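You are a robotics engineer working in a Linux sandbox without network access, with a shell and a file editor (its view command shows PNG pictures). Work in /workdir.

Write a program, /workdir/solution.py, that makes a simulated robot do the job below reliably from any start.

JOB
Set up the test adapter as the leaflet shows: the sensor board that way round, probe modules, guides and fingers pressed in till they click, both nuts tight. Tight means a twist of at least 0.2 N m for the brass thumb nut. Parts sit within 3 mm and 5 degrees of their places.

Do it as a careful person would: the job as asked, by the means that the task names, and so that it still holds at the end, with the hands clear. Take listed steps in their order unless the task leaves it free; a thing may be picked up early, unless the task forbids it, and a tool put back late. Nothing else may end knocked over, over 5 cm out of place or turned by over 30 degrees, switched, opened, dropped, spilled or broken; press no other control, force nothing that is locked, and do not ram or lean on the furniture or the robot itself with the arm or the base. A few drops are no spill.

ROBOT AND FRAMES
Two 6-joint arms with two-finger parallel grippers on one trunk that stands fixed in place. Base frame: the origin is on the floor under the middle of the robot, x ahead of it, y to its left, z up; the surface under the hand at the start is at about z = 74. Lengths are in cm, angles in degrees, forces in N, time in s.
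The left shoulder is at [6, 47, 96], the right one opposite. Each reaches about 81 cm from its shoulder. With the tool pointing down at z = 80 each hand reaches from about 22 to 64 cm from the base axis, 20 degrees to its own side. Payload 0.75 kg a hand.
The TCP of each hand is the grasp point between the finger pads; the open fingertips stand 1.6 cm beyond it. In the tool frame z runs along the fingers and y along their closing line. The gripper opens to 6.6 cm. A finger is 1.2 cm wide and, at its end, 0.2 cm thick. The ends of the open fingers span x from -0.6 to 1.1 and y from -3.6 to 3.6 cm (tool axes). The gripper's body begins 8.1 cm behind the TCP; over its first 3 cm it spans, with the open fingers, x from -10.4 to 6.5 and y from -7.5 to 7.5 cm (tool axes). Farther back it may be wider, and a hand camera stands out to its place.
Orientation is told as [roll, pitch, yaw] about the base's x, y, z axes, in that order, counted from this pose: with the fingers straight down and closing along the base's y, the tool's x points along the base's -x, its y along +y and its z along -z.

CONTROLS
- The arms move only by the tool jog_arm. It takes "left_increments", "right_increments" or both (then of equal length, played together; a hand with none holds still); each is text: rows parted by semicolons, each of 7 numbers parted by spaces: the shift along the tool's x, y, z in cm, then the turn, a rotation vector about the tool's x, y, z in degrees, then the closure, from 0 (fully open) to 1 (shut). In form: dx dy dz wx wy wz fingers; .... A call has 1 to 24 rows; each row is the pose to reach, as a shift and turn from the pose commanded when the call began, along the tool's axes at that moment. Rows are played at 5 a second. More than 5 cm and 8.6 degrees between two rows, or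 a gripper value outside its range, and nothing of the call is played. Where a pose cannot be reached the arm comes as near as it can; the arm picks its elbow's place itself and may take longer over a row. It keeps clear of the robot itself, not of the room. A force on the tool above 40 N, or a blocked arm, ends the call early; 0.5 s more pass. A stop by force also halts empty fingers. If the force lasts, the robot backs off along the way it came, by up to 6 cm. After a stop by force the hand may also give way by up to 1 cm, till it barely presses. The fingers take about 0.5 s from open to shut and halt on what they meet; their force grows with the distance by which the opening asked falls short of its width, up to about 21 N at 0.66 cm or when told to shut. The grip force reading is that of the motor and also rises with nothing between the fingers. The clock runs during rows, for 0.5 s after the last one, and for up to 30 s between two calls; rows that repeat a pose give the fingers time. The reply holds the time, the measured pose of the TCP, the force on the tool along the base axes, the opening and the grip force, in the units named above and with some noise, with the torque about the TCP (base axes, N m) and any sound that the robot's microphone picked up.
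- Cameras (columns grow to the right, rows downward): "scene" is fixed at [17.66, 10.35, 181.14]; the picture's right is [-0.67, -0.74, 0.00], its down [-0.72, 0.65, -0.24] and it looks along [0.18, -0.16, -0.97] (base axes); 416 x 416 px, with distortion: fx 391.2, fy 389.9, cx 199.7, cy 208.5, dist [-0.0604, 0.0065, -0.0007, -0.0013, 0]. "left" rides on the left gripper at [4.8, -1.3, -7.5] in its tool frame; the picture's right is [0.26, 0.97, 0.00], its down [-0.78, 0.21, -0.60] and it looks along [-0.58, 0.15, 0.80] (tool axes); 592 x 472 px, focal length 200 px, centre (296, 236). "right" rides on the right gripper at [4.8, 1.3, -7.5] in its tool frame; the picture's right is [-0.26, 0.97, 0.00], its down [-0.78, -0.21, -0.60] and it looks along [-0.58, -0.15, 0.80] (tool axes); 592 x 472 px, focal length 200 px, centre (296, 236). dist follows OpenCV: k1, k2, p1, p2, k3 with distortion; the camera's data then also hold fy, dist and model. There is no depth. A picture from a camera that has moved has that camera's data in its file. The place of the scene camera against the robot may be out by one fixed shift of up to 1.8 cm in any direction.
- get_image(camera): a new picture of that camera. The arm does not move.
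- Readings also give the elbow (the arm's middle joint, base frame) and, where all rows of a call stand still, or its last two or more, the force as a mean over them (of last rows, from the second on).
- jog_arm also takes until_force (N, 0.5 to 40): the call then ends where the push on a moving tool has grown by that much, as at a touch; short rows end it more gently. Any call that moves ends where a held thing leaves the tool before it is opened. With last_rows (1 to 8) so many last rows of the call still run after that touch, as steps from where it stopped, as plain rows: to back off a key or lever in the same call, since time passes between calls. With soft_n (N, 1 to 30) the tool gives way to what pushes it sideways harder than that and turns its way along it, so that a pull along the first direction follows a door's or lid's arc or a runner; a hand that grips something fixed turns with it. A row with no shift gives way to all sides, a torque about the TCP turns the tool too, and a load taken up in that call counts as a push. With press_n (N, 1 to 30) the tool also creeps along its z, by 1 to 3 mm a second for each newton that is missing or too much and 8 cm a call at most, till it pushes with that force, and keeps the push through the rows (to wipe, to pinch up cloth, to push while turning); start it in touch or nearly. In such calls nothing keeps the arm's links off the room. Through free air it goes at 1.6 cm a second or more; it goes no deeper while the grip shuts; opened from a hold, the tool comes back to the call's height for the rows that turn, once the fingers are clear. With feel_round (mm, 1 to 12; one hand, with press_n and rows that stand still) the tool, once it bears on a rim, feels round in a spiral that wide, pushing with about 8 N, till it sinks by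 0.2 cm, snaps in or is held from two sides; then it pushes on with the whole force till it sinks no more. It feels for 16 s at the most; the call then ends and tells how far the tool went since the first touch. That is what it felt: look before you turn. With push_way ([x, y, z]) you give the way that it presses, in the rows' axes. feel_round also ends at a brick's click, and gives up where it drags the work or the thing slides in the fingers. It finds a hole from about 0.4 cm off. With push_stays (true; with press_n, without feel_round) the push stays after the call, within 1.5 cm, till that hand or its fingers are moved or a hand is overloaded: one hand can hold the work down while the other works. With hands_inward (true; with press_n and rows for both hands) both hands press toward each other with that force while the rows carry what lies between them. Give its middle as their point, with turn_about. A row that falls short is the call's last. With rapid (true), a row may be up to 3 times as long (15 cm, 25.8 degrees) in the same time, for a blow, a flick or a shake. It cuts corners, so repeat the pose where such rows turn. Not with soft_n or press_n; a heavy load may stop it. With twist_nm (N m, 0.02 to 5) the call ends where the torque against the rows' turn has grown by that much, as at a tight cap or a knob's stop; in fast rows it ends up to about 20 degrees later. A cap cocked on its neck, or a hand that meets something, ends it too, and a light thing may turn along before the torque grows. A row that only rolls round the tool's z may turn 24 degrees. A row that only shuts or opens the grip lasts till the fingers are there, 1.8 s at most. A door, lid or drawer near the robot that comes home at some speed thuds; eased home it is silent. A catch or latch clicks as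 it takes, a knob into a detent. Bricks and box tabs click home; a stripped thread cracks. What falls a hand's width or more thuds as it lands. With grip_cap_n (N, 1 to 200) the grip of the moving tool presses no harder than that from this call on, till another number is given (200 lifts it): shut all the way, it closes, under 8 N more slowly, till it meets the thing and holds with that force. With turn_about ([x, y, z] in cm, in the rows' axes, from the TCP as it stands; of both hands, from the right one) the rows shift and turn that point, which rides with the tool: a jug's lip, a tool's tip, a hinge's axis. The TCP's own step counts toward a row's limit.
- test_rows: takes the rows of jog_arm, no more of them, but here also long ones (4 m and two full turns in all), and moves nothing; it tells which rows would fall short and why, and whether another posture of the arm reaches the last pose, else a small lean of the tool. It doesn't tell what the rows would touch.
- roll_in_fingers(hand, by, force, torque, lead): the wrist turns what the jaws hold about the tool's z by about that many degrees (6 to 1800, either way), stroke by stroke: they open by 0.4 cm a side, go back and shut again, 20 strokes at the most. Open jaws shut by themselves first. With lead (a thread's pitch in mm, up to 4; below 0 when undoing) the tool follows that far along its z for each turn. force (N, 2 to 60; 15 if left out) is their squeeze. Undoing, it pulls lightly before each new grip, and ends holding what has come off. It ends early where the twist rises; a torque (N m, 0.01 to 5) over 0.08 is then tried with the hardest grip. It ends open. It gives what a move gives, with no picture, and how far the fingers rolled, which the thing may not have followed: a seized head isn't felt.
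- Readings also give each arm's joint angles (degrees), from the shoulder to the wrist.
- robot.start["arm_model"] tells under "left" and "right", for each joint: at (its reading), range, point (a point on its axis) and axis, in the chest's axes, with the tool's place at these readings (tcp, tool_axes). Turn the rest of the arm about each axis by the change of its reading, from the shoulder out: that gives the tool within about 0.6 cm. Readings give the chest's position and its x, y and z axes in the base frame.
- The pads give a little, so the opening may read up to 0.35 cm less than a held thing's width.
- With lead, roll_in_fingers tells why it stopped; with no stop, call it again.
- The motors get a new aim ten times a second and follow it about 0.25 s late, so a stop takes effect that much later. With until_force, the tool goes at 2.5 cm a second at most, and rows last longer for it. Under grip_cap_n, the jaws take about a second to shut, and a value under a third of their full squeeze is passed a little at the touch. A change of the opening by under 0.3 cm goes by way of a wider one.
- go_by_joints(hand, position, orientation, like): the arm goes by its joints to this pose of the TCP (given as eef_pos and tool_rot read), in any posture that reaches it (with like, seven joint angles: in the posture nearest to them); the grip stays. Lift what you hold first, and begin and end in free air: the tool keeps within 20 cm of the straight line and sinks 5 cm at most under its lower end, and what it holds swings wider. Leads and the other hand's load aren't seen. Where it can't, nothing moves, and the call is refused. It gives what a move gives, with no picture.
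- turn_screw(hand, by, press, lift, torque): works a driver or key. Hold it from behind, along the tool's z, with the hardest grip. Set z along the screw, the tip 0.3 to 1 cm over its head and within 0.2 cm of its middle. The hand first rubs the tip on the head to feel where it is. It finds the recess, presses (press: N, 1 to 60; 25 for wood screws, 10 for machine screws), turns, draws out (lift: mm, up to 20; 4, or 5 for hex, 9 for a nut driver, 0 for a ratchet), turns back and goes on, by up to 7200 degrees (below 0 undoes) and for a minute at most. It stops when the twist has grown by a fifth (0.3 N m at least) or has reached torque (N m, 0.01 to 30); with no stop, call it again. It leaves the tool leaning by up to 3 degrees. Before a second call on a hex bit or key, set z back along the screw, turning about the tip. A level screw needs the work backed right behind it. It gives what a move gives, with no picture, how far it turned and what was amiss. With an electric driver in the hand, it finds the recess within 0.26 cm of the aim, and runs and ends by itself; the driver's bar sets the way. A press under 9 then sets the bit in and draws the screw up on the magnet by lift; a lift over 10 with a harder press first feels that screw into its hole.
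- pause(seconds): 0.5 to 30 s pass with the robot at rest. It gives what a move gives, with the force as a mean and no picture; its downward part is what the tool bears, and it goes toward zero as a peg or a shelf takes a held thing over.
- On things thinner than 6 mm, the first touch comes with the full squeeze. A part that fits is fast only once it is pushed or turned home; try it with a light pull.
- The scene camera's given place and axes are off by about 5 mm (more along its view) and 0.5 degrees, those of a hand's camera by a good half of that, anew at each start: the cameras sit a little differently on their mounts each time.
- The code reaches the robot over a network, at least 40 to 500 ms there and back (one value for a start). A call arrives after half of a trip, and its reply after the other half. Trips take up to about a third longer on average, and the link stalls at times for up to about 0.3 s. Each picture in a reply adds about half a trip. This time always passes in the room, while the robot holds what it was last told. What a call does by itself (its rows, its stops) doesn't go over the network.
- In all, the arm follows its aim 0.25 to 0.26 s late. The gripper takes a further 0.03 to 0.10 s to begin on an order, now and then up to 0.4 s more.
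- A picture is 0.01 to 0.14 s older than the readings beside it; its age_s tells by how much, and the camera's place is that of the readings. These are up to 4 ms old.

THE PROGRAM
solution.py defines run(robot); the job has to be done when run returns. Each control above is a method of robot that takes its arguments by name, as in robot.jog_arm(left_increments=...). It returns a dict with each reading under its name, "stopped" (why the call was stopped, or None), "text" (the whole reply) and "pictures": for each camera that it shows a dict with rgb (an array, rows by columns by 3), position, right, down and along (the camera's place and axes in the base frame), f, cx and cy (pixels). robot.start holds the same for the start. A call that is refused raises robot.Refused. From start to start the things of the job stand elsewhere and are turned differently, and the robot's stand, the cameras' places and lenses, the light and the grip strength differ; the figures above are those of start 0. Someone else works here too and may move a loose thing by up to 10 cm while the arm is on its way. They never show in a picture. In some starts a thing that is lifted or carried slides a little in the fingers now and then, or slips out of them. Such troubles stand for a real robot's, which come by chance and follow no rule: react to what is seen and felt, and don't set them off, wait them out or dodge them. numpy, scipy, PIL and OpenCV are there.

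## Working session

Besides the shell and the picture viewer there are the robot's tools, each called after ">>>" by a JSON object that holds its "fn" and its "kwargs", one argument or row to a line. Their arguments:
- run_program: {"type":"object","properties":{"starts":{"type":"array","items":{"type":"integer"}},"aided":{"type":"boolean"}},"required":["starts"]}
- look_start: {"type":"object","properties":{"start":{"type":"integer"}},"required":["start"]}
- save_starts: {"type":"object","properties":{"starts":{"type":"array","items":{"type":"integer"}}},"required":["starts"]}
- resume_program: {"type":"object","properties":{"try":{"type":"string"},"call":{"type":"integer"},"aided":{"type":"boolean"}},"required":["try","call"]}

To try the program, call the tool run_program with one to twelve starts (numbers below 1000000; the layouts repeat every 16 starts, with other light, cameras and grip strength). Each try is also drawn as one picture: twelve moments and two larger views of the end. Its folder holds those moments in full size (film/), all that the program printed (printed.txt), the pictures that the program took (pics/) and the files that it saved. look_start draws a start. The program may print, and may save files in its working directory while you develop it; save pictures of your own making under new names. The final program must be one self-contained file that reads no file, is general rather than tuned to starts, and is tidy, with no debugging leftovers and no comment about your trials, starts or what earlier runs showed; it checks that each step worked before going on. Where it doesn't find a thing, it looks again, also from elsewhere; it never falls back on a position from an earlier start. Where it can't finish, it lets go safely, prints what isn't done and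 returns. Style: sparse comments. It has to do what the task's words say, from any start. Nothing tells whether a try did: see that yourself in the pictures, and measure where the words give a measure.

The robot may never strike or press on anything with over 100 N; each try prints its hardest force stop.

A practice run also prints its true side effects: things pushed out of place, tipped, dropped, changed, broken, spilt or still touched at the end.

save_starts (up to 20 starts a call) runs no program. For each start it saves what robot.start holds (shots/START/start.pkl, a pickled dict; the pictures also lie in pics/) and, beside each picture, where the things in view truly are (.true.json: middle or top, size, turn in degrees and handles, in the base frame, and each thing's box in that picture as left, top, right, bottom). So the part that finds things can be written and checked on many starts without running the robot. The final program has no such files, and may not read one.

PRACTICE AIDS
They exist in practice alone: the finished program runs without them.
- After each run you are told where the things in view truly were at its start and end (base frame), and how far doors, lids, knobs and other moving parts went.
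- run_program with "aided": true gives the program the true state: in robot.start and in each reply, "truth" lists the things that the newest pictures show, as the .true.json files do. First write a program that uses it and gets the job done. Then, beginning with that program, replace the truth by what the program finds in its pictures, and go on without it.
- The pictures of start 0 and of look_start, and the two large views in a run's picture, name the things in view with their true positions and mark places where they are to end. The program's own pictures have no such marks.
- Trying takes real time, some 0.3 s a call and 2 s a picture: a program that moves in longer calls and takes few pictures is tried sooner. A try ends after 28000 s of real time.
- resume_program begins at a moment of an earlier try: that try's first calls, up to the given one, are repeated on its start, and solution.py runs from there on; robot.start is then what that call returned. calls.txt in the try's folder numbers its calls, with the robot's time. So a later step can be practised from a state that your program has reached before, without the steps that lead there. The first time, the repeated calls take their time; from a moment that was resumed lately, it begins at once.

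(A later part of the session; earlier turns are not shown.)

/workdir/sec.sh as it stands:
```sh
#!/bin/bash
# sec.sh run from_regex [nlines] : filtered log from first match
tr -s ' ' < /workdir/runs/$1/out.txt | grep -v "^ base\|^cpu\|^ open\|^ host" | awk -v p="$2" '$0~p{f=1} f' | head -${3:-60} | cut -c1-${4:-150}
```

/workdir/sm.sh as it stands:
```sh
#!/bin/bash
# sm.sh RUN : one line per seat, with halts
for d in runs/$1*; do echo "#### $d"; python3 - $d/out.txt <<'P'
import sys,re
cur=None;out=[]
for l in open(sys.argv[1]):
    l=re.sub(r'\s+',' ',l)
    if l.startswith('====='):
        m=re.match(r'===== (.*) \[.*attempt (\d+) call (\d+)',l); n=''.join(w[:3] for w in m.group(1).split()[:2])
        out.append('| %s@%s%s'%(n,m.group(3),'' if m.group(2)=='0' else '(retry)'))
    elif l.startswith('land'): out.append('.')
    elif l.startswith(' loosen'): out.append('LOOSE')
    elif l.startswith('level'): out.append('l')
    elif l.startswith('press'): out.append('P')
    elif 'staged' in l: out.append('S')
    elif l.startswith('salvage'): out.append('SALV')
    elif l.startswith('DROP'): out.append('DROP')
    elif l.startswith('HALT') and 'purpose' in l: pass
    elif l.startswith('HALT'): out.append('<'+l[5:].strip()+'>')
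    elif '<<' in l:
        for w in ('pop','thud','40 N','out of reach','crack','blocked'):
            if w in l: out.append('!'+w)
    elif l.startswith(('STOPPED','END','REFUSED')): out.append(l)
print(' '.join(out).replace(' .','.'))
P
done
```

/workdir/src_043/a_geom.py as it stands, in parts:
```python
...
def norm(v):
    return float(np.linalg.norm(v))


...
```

```bash
cd /workdir; ./sm.sh 050
```

```text
#### runs/050_start16
| redpro@31 DROP | redpro@43(retry) <no grip gets at the red probe module> | redpro@51(retry) <no grip gets at the red probe module> | redpro@53(retry) <no grip gets at the red probe module> | redpro@55(retry) <no grip gets at the red probe module> | redpro@57(retry) <no grip gets at the red probe module> | redpro@59(retry) <no grip gets at the red probe module> | redpro@61(retry) <no grip gets at the red probe module> | redpro@63(retry) <no grip gets at the red probe module> STOPPED the red probe module could not be fitted  | blupro@68. | yelpro@94.. | yelpro@136. | redpro@163. | blupro@189 DROP | blupro@201(retry) <the blue probe module is not where it was> | blupro@214(retry). | shosle@262 DROP | shosle@274(retry) S <the short sleeve is not where it was> | shosle@325(retry) S <the short sleeve is not where it was> | shosle@342(retry) <no grip gets at the short sleeve> | shosle@368(retry) <no grip gets at the short sleeve> | shosle@370(retry) <no grip gets at the short sleeve> | shosle@372(retry) <no grip gets at the short sleeve> | shosle@374(retry) <no grip gets at the short sleeve> | shosle@376(retry) <no grip gets at the short sleeve> STOPPED the short sleeve could not be fitted  END calls 381 
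#### runs/050_start20
| redpro@40 DROP | redpro@52(retry) S !out of reach <the right arm was stopped on its way> | redpro@66(retry) S !out of reach <the right arm was stopped on its way> | redpro@71(retry) SALV S. | blupro@148 DROP | blupro@162(retry) S S. | yelpro@233 DROP | yelpro@247(retry) <the yellow probe module is not where it was> | yelpro@260(retry) S. | yelpro@314 DROP | yelpro@328(retry) SALV S. | redpro@418. | blupro@453 DROP | blupro@465(retry) <the blue probe module is not where it was> | blupro@478(retry). | shosle@521 DROP | shosle@534(retry). | shosle@568. | car@600 DROP | car@614(retry).. l | gui@668. | gui@698 S. | senboa@737 DROP | senboa@751(retry) <the sensor board is not where it was> | senboa@762(retry) <the sensor board is nowhere to be seen> | senboa@831(retry) <the sensor board is nowhere to be seen> | senboa@904(retry) <the sensor board is nowhere to be seen> | senboa@977(retry) <the sensor board is nowhere to be seen> | senboa@1047(retry) <the sensor board is nowhere to be seen> | senboa@1120(retry) <the sensor board is nowhere to be seen> | senboa@1193(retry) <the sensor board is nowhere to be seen> STOPPED the sensor board could not be fitted  END calls 1266 
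#### runs/050_start31
| redpro@47 <the right arm was stopped on its way> | redpro@55(retry) S. | blupro@115. | yelpro@148 DROP | yelpro@161(retry) <the yellow probe module is not where it was> | yelpro@176(retry) S S. | yelpro@269. | redpro@305 DROP | redpro@319(retry) <the red probe module is not where it was> | redpro@332(retry). | blupro@385 DROP | blupro@399(retry) <the blue probe module is not where it was> | blupro@412(retry) S. | shosle@466.. | shosle@498 DROP !thud | shosle@517(retry) !out of reach <the left arm was stopped on its way> | shosle@581(retry) !out of reach <the left arm was stopped on its way> | shosle@589(retry) SALV. | car@644 <the left arm was stopped on its way> | car@658(retry) <the carrier is nowhere to be seen> | car@727(retry) <the carrier is nowhere to be seen> | car@790(retry) <the carrier is nowhere to be seen> | car@849(retry) <the carrier is nowhere to be seen> | car@911(retry) <the carrier is nowhere to be seen> | car@975(retry) <the carrier is nowhere to be seen> | car@1034(retry) <the carrier is nowhere to be seen> | car@1096(retry) <the carrier is nowhere to be seen> STOPPED the carrier could not be fitted  END calls 1164 
#### runs/050_start40
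| redpro@29. | blupro@62 DROP | blupro@76(retry) S. | yelpro@134. | yelpro@161 DROP | yelpro@173(retry) <the yellow probe module is not where it was> | yelpro@186(retry) SALV S. | redpro@323. | blupro@359 DROP | blupro@371(retry). | shosle@429 DROP | shosle@441(retry) S.......... <the short sleeve does not go into its hole> | shosle@579(retry). | shosle@616 DROP | shosle@631(retry) !40 N <the left arm was stopped on its way> | shosle@648(retry) !40 N <the left arm was stopped on its way> | shosle@651(retry) <the left arm was stopped on its way> | shosle@654(retry) !40 N <the left arm was stopped on its way> | shosle@657(retry). | car@677. l | gui@709.. <the guide has turned too far in the fingers> | gui@754(retry) <the guide is not where it was> | gui@767(retry) S. | gui@816 S. | senboa@858. | talsle@887 DROP | talsle@901(retry) SALV <the grip on the tall sleeve went wrong> | talsle@922(retry) SALV <the grip on the tall sleeve went wrong> | talsle@937(retry) SALV.. | talsle@1022 DROP | talsle@1037(retry). | bar@1070 S. l P | nut@1145 DROP !thud | nut@1159(retry). | nut@1292 DROP | nut@1304(retry) S <the nut is not where it was> | nut@1335(retry). | whifin@1482 DROP !thud | whifin@1497(retry) <no grip gets at the white finger> | whifin@1505(retry) <no grip gets at the white finger> | whifin@1507(retry) <no grip gets at the white finger> | whifin@1509(retry) <no grip gets at the white finger> | whifin@1511(retry) <no grip gets at the white finger> | whifin@1513(retry) <no grip gets at the white finger> | whifin@1515(retry) <no grip gets at the white finger> | whifin@1517(retry) <no grip gets at the white finger> STOPPED the white finger could not be fitted  | orafin@1522. | whifin@1553. END calls 1584 
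```

```bash
cd /workdir; for s in 16 20 31 40; do echo "## $s"; tr -s ' ' < runs/050_start$s/out.txt | grep "^DROP\|^ spot\|^HALT\|^sight\|staged\|^salvage" | grep -A7 "^DROP" | grep -v "^--" | sed 's/array//; s/np.float64//g' | cut -c1-200 | awk '/^DROP/{n=0} n++<4' ; done 2>&1 | head -130
```

```text
## 16
DROP red probe module at [55.7 -4.86 81.46]
HALT dropped on purpose
 spot 1.95 (1, ([ 67.08, -16.5 , 74.74])) #18 TRUE [66.3, -16.9, 74.7] y-45 t90 [44.8, -23.5, 76.1] y-107 t0
 spot 2.10 (1, ([ 67.1 , -16.35, 74.74])) #19 TRUE [66.3, -16.9, 74.7] y-45 t90 [44.8, -23.5, 76.1] y-107 t0
DROP blue probe module at [ 56.21 -12.7 81.61]
HALT dropped on purpose
sight blue probe module share 0.00 n 0 tint 0.00 [ 0. 0.13 -0. 0. -0. 0.03] #45
HALT the blue probe module is not where it was
DROP short sleeve at [ 59.16 -13.3 86.72]
HALT dropped on purpose
 spot 1.20 (0, ([ 54.08, -19.24, 76.12])) #59 TRUE [58.5, -13.7, 77.1] y-134 t0 [50.0, 2.5, 74.9] y-61 t0
 spot 1.18 (1, ([ 52.12, -19.9 , 76.1 ])) #60 TRUE [58.5, -13.7, 77.1] y-134 t0 [50.0, 2.5, 74.9] y-61 t0
## 20
DROP red probe module at [ 42.15 -19.61 81.75]
HALT dropped on purpose
 spot 0.00 #28 TRUE [29.2, -21.7, 74.7] y150 t90 [39.6, -24.5, 76.1] y-117 t0
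 spot 2.01 (1, ([ 29.02, -21.54, 74.74])) #29 TRUE [29.2, -21.7, 74.7] y150 t90 [39.6, -24.5, 76.1] y-117 t0
DROP blue probe module at [57.91 -1.04 78.63]
HALT dropped on purpose
 spot 1.76 (2, ([60.61, -1.73, 77.5 ])) #43 TRUE [61.0, -2.0, 77.5] y-74 t90 [35.1, -33.0, 76.1] y-118 t0
 spot 1.85 (2, ([60.54, -1.69, 77.49])) #44 TRUE [61.0, -2.0, 77.5] y-74 t90 [35.1, -33.0, 76.1] y-118 t0
DROP yellow probe module at [ 53.44 -12.02 82.31]
HALT dropped on purpose
sight yellow probe module share 0.01 n 0 tint 0.00 [ 0. 0. 0. 0. -0. -0.01] #60
HALT the yellow probe module is not where it was
DROP yellow probe module at [ 55.32 -10.03 81.65]
HALT dropped on purpose
 spot 1.87 (2, ([ 51.69, -10.65, 75.29])) #75 TRUE [58.5, -3.3, 77.1] y90 t1 [51.7, -11.2, 75.3] y131 t90
 spot 1.98 (2, ([ 51.57, -10.81, 75.29])) #76 TRUE [58.5, -3.3, 77.1] y90 t1 [51.7, -11.2, 75.3] y131 t90
DROP blue probe module at [ 36.1 -31.26 81.61]
HALT dropped on purpose
sight blue probe module share 0.01 n 0 tint 0.00 [ 0.02 0.04 0. -0. -0. -0.06] #96
HALT the blue probe module is not where it was
DROP short sleeve at [49.87 -8.52 78.14]
HALT dropped on purpose
 spot 2.07 (0, ([50.01, -8.51, 74.9 ])) #108 TRUE [46.4, 4.3, 74.9] y-74 t0 [50.2, -8.7, 74.9] y-119 t0
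 spot 2.06 (0, ([49.96, -8.49, 74.91])) #109 TRUE [46.4, 4.3, 74.9] y-74 t0 [50.2, -8.7, 74.9] y-119 t0
DROP carrier at [57.66 -3.11 86.44]
HALT dropped on purpose
 spot 1.84 (0, ([49.8 , -1.96, 74.6 ])) #122 TRUE [50.2, -2.2, 74.6] y-94 t0
sight carrier share 0.81 n 198 tint 0.90 [-0.07 -0.02 -0.02 0.02 -0.05 0.23] #123
DROP sensor board at [58.13 18.24 86.29]
HALT dropped on purpose
 spot 1.50 (0, ([58.76, 19.05, 75.55])) #146 TRUE [59.3, 19.2, 75.8] y-100 t10
 spot 1.48 (0, ([58.75, 19.03, 75.55])) #147 TRUE [59.3, 19.2, 75.8] y-100 t10
## 31
DROP yellow probe module at [ 53.94 -15.84 81.51]
HALT dropped on purpose
sight yellow probe module share 0.04 n 1 tint 0.00 [-0.35 -0.76 -0.01 -0.02 0.01 1.42] #44
HALT the yellow probe module is not where it was
DROP red probe module at [58.46 -6.83 81.42]
HALT dropped on purpose
sight red probe module share 0.03 n 0 tint 0.00 [ 0.17 -0.01 0. 0. -0. -0.02] #72
HALT the red probe module is not where it was
DROP blue probe module at [ 39.81 -31.77 81.2 ]
HALT dropped on purpose
sight blue probe module share 0.03 n 0 tint 0.00 [-0.03 0.07 -0. 0. -0. -0.2 ] #88
HALT the blue probe module is not where it was
DROP short sleeve at [57.64 5.5 86.04]
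HALT dropped on purpose
 spot 1.31 (1, ([53.48, 15.63, 74.88])) #107 TRUE [32.2, 8.7, 74.8] y-92 t90 [58.6, -13.7, 77.1] y-138 t0
 spot 1.07 (1, ([53.21, 15.68, 74.88])) #108 TRUE [32.2, 8.7, 74.8] y-92 t90 [58.6, -13.7, 77.1] y-138 t0
## 40
DROP blue probe module at [ 39.26 -33.95 81.2 ]
HALT dropped on purpose
 spot 1.84 (1, ([ 30.85, -33.08, 74.74])) #21 TRUE [31.0, -33.0, 74.7] y101 t90 [37.1, -38.3, 76.1] y-115 t0
 spot 1.91 (1, ([ 30.89, -33.15, 74.74])) #22 TRUE [31.0, -33.0, 74.7] y101 t90 [37.1, -38.3, 76.1] y-115 t0
DROP yellow probe module at [57.9 -5.22 79.34]
HALT dropped on purpose
sight yellow probe module share 0.00 n 0 tint 0.00 [ 0. 0.04 0. 0. -0. -0.08] #40
HALT the yellow probe module is not where it was
DROP blue probe module at [ 57.28 -10.07 81.5 ]
HALT dropped on purpose
 spot 0.00 #78 TRUE [58.5, -1.4, 77.1] y-89 t0 [57.8, -10.1, 77.8] y-91 t0
 spot 0.00 #79 TRUE [58.5, -1.4, 77.1] y-89 t0 [57.8, -10.1, 77.8] y-91 t0
DROP short sleeve at [ 51.5 -18.07 77.56]
HALT dropped on purpose
 spot 1.92 (1, ([ 49.67, -17.31, 74.88])) #91 TRUE [44.8, -13.2, 74.9] y-98 t0 [50.0, -17.3, 74.9] y-116 t90
 spot 1.92 (1, ([ 49.72, -17.26, 74.88])) #92 TRUE [44.8, -13.2, 74.9] y-98 t0 [50.0, -17.3, 74.9] y-116 t90
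DROP short sleeve at [56.97 3.99 85.79]
HALT dropped on purpose
 spot 1.98 (0, ([57.12, 4.11, 77.1 ])) #118 TRUE [57.4, 4.0, 77.1] y-64 t0 [58.5, -13.7, 77.1] y-92 t180
 spot 2.01 (0, ([57.15, 4.05, 77.1 ])) #119 TRUE [57.4, 4.0, 77.1] y-64 t0 [58.5, -13.7, 77.1] y-92 t180
DROP tall sleeve at [ 57.01 -14.2 86.02]
HALT dropped on purpose
 spot 1.40 (1, ([ 54.33, -14.34, 77.08])) #166 TRUE [42.3, -3.4, 75.5] y-66 t0 [55.4, -36.3, 74.8] y59 t90
 spot 1.48 (1, ([ 54.27, -14.12, 77.08])) #167 TRUE [42.3, -3.4, 75.5] y-66 t0 [55.4, -36.3, 74.8] y59 t90
DROP tall sleeve at [44.84 -1.81 81.8 ]
HALT dropped on purpose
 spot 1.86 (0, ([44.89, -1.75, 75.5 ])) #188 TRUE [45.2, -1.9, 75.5] y-64 t0 [58.6, -13.7, 80.3] y8 t180
 spot 1.88 (0, ([44.88, -1.78, 75.49])) #189 TRUE [45.2, -1.9, 75.5] y-64 t0 [58.6, -13.7, 80.3] y8 t180
DROP nut at [ 56.42 -24.82 84.49]
HALT dropped on purpose
 spot 2.15 (2, ([ 56.65, -24.73, 74.73])) #209 TRUE [69.8, -42.1, 74.7] y-65 t0
 spot 2.13 (0, ([ 56.5 , -24.79, 74.67])) #210 TRUE [69.8, -42.1, 74.7] y-65 t0
DROP nut at [58.14 4.42 86.34]
HALT dropped on purpose
 spot 1.83 (2, ([59.08, 0.84, 83.53])) #221 TRUE [59.4, 0.7, 83.5] y110 t180
 spot 1.97 (2, ([58.87, 0.66, 83.54])) #222 TRUE [59.4, 0.7, 83.5] y110 t180
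DROP white finger at [ 62.43 -19.01 87.43]
HALT dropped on purpose
 spot 1.44 (0, ([ 57.89, -18.12, 77.17])) #239
 spot 1.67 (2, ([ 64.15, -14.32, 76.02])) #240
```

```bash
cd /workdir && cat > spots.py <<'E'
import sys,re,glob,numpy as np,collections
R=collections.defaultdict(list)
for f in sorted(sum((glob.glob('runs/%s*/out.txt'%r) for r in sys.argv[1:]),[])):
    kind=None
    for l in open(f):
        m=re.match(r'===== (.*?) \[',l)
        if m: kind=m.group(1)
        m=re.match(r'\s+spot (\S+) \((\d), array\(\[(.*?)\]\)\) (#\d+)(.*)',l)
        if m and kind:
            p=np.array(eval('['+m.group(3)+']')); T=[np.array(eval(t)) for t in re.findall(r'\[.*?\]',m.group(5))]
            ok=any(np.linalg.norm(t-p)<1.5 for t in T)
            R[kind.split()[-1] if 'module' in kind else kind,ok].append((float(m.group(1)),f[9:-8][5:]+m.group(4),int(m.group(2)),p))
for k in sorted(R):
    v=sorted(R[k],key=lambda r:r[0]*(1 if k[1] else -1))
    print(k,len(v),' '.join('%.2f(%s r%d%s)'%(r[0],r[1],r[2],'' if k[1] else ' %.0f,%.0f,%.0f'%tuple(r[3])) for r in v[:5]))
E
python3 spots.py 050; grep -h "out of reach" runs/050*/out.txt | cut -c1-330; ./sec.sh 050_start40 "call 631" 40 170 | grep -v cand
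```

```text
('carrier', False) 41 1.38(31#272 r0 49,-5,75) 1.35(31#138 r0 49,-5,75) 1.33(31#176 r0 49,-5,75) 1.33(31#211 r0 49,-5,75) 1.33(31#213 r0 49,-5,75)
('carrier', True) 17 1.23(31#210 r0) 1.24(31#175 r0) 1.26(31#192 r0) 1.26(31#228 r0) 1.26(31#263 r0)
('guide', True) 2 1.99(40#141 r1) 2.03(40#140 r1)
('module', False) 3 1.26(40#49 r2 58,-5,77) 1.11(40#55 r0 79,-30,75) 0.74(40#57 r0 62,31,78)
('module', True) 38 1.16(40#48 r2) 1.17(40#46 r2) 1.26(31#47 r2) 1.37(20#99 r1) 1.40(31#25 r2)
('nut', False) 2 2.15(40#209 r2 57,-25,75) 2.13(40#210 r0 56,-25,75)
('nut', True) 4 1.83(40#221 r2) 1.97(40#222 r2) 1.98(40#228 r1) 2.01(40#227 r1)
('sensor board', False) 29 1.39(20#228 r0 60,18,74) 1.38(20#296 r0 60,18,74) 1.37(20#183 r0 60,18,74) 1.37(20#207 r0 59,19,74) 1.35(20#160 r0 60,18,74)
('sensor board', True) 81 1.14(20#291 r0) 1.15(20#155 r0) 1.15(20#223 r0) 1.17(20#245 r0) 1.19(20#149 r0)
('short sleeve', False) 39 1.67(16#86 r1 40,31,75) 1.60(16#84 r1 38,22,75) 1.53(16#77 r1 42,21,75) 1.52(16#78 r1 42,21,75) 1.52(16#87 r1 40,31,75)
('short sleeve', True) 10 1.89(31#124 r1) 1.92(40#91 r1) 1.92(40#92 r1) 1.94(31#123 r1) 1.98(40#118 r0)
('tall sleeve', False) 10 1.54(40#171 r1 54,-14,77) 1.53(40#169 r1 54,-14,77) 1.48(40#167 r1 54,-14,77) 1.45(40#170 r1 54,-14,77) 1.45(40#173 r1 60,-15,77)
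('tall sleeve', True) 6 1.80(40#177 r1) 1.86(40#188 r0) 1.87(40#179 r1) 1.88(40#189 r0) 1.93(40#176 r1)
('white finger', False) 2 1.67(40#240 r2 64,-14,76) 1.44(40#239 r0 58,-18,77)
   << 66 jog_arm None right hand out of reach, approached as far as the arm can: row 9 (row 9: the arm would meet the robot's body; short by 0.7 cm and 2.0 degrees)
   << 71 jog_arm None right hand out of reach, approached as far as the arm can: row 4 (row 4: the arm would meet the robot's body; short by 1.4 cm and 1.0 degrees)
   << 581 jog_arm None left hand out of reach, approached as far as the arm can: row 8 (row 8: the arm would meet the robot's body; short by 0.5 cm and 0.0 degrees)
   << 589 jog_arm None left hand out of reach, approached as far as the arm can: row 8 (row 8: the arm would meet the robot's body; short by 0.4 cm and 0.0 degrees)
===== short sleeve [0. 9.5 0. ] attempt 1 call 631
go left [53.68 8.54 88.71] floor 81.0 least 1.00 wanted 0.90 11
 spot 1.98 (0, array([57.12, 4.11, 77.1 ])) #118 TRUE [57.4, 4.0, 77.1] y-64 t0 [58.5, -13.7, 77.1] y-92 t180
go left [55.45 7.14 84.71] floor 0.0 least 1.00 wanted 0.90 5
 spot 2.01 (0, array([57.15, 4.05, 77.1 ])) #119 TRUE [57.4, 4.0, 77.1] y-64 t0 [58.5, -13.7, 77.1] y-92 t180
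plan short sleeve direct 2.59 ('left', 0, 39)
go left [57.07 4.47 82.59] floor 86.0 least 0.53 wanted 0.43 27
sight short sleeve share 0.87 n 34 tint 1.00 [ 0.09 -0.03 0.03 0.02 0.01 0. ] #120
 hover [-0.12 -0.02 1.72] slant 0.09 2.3
grip 1.62 of 1.76 [ 0.66 0.18 0.1 -0.33 -1.77 0.19]
 << 648 jog_arm stopped in row 5 (left hand): the force on the tool passed its limit at 40 N (the readings are from after the stop); the commanded pose is now the measure
HALT the left arm was stopped on its way
===== short sleeve [0. 9.5 0. ] attempt 2 call 648
 << 651 jog_arm stopped in row 5 (left hand): the force on the tool passed its limit at 40 N (the readings are from after the stop); the commanded pose is now the measure
HALT the left arm was stopped on its way
===== short sleeve [0. 9.5 0. ] attempt 3 call 651
 << 654 jog_arm stopped in row 5 (left hand): the force on the tool passed its limit at 47 N (the readings are from after the stop); the commanded pose is now the measure
HALT the left arm was stopped on its way
===== short sleeve [0. 9.5 0. ] attempt 4 call 654
 << 657 jog_arm stopped in row 4 (left hand): the force on the tool passed its limit at 40 N (the readings are from after the stop); the commanded pose is now the measure
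HALT the left arm was stopped on its way
===== short sleeve [0. 9.5 0. ] attempt 5 call 657
 held 0.81 0.81 n 31 [-0.11 -0.02 0.12 0.01 -0.63 -0.01] 1.59 #121
go left [57.64 5.74 89.01] floor 81.0 least 1.01 wanted 0.89 19
 held 0.91 0.91 n 34 [-0.11 -0.02 0.13 0.01 -2.84 -0. ] 1.59 #122
 hover [0.04 0.13 0.58] slant 0.00 2.5
 hover [ 0.02 -0. 0.59] slant 0.00 2.4
land (0, 0) [-0.03 0. -0.76] 1.4 [0.01 0.01 0.01]
 held 0.90 0.90 n 34 [-0.11 -0.02 0.13 0.01 -3.17 -0. ] 1.59 #123
 seen [-0.03 0.03 -0.79] lean 0.3
```

```bash
cd /workdir; ls; wc -l src/*.py; cat exp.py
```

```text
aims.py
build.py
calib.py
collect.py
crops.py
dev.py
e1.py
e10.py
e11.py
e12.py
e13.py
e2.py
e3.py
e4.py
e5.py
e6.py
e7.py
e8.py
e9.py
ed.py
exp.py
exp_mod1.py
expbase.py
fric.pkl
harness.py
kdata.pkl
kin.py
ld.py
mod.sh
mont.py
o.sh
ortho.py
pics
pics.py
probe_lib.py
refit.py
replay.py
rig0.pkl
runs
scenes.pkl
sec.sh
seen.py
shots
sm.sh
solution.py
solution_046.py
solution_dev.py
spots.py
src
src_035
src_038
src_039
src_041
src_043
src_old
start0
t1.py
t10.py
t11.py
t12.py
t13.py
t14.py
t15.py
t16.py
t17.py
t18.py
t19.py
t2.py
t20.py
t21.py
t22.py
t23.py
t24.py
t25.py
t26.py
t27.py
t28.py
t29.py
t3.py
t30.py
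t31.py
t32.py
t33.py
t34.py
t35.py
t36.py
t37.py
t38.py
t39.py
t4.py
t40.py
t41.py
t42.py
t43.py
t44.py
t45.py
t46.py
t47.py
t48.py
t49.py
t5.py
t6.py
t7.py
t8.py
t9.py
v
   145 src/a_geom.py
   290 src/b_vision.py
   124 src/b_wcolour.py
   341 src/c_arm.py
    83 src/d_parts.py
   273 src/e_plan.py
   319 src/f_bench.py
   246 src/g_hands.py
   391 src/h_job.py
  2212 total
ATTEMPTS=9
def pin_test(robot):
    def show(r): print(r['t'], r['right_eef_pos'], r['right_ft_force'], r['right_width'], r.get('heard'), r['stopped']); return r
    def true():
        print([(t['name'][:9],t['centre'],t['tilt']) for t in robot.get_image(camera='right').get('truth',[]) if any(w in t['name'] for w in('orange','sensor','guide'))])
    r=show(robot.start); true()
    R=pose_read(r,'right')[:3,:3]
    def jog(v,c,n=3): return show(robot.jog_arm(right_increments=';'.join(['%f %f %f 0 0 0 %f'%(*(R.T@np.array(v,float)),c)]*n)))
    jog((0,0,0),.6,4); true(); jog((0,0,0),1,4); true()
    for k in range(16):
        r=jog((0,0,.35),1,2)
        if k%3==2: true()
        if r['stopped']: break
    true()
def run(robot):
    if robot.start['t']>1: return pin_test(robot)
    dropping(.45,int(abs(robot.start['right_eef_pos'][0])*1000)); drive(robot,go_on=True)
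```

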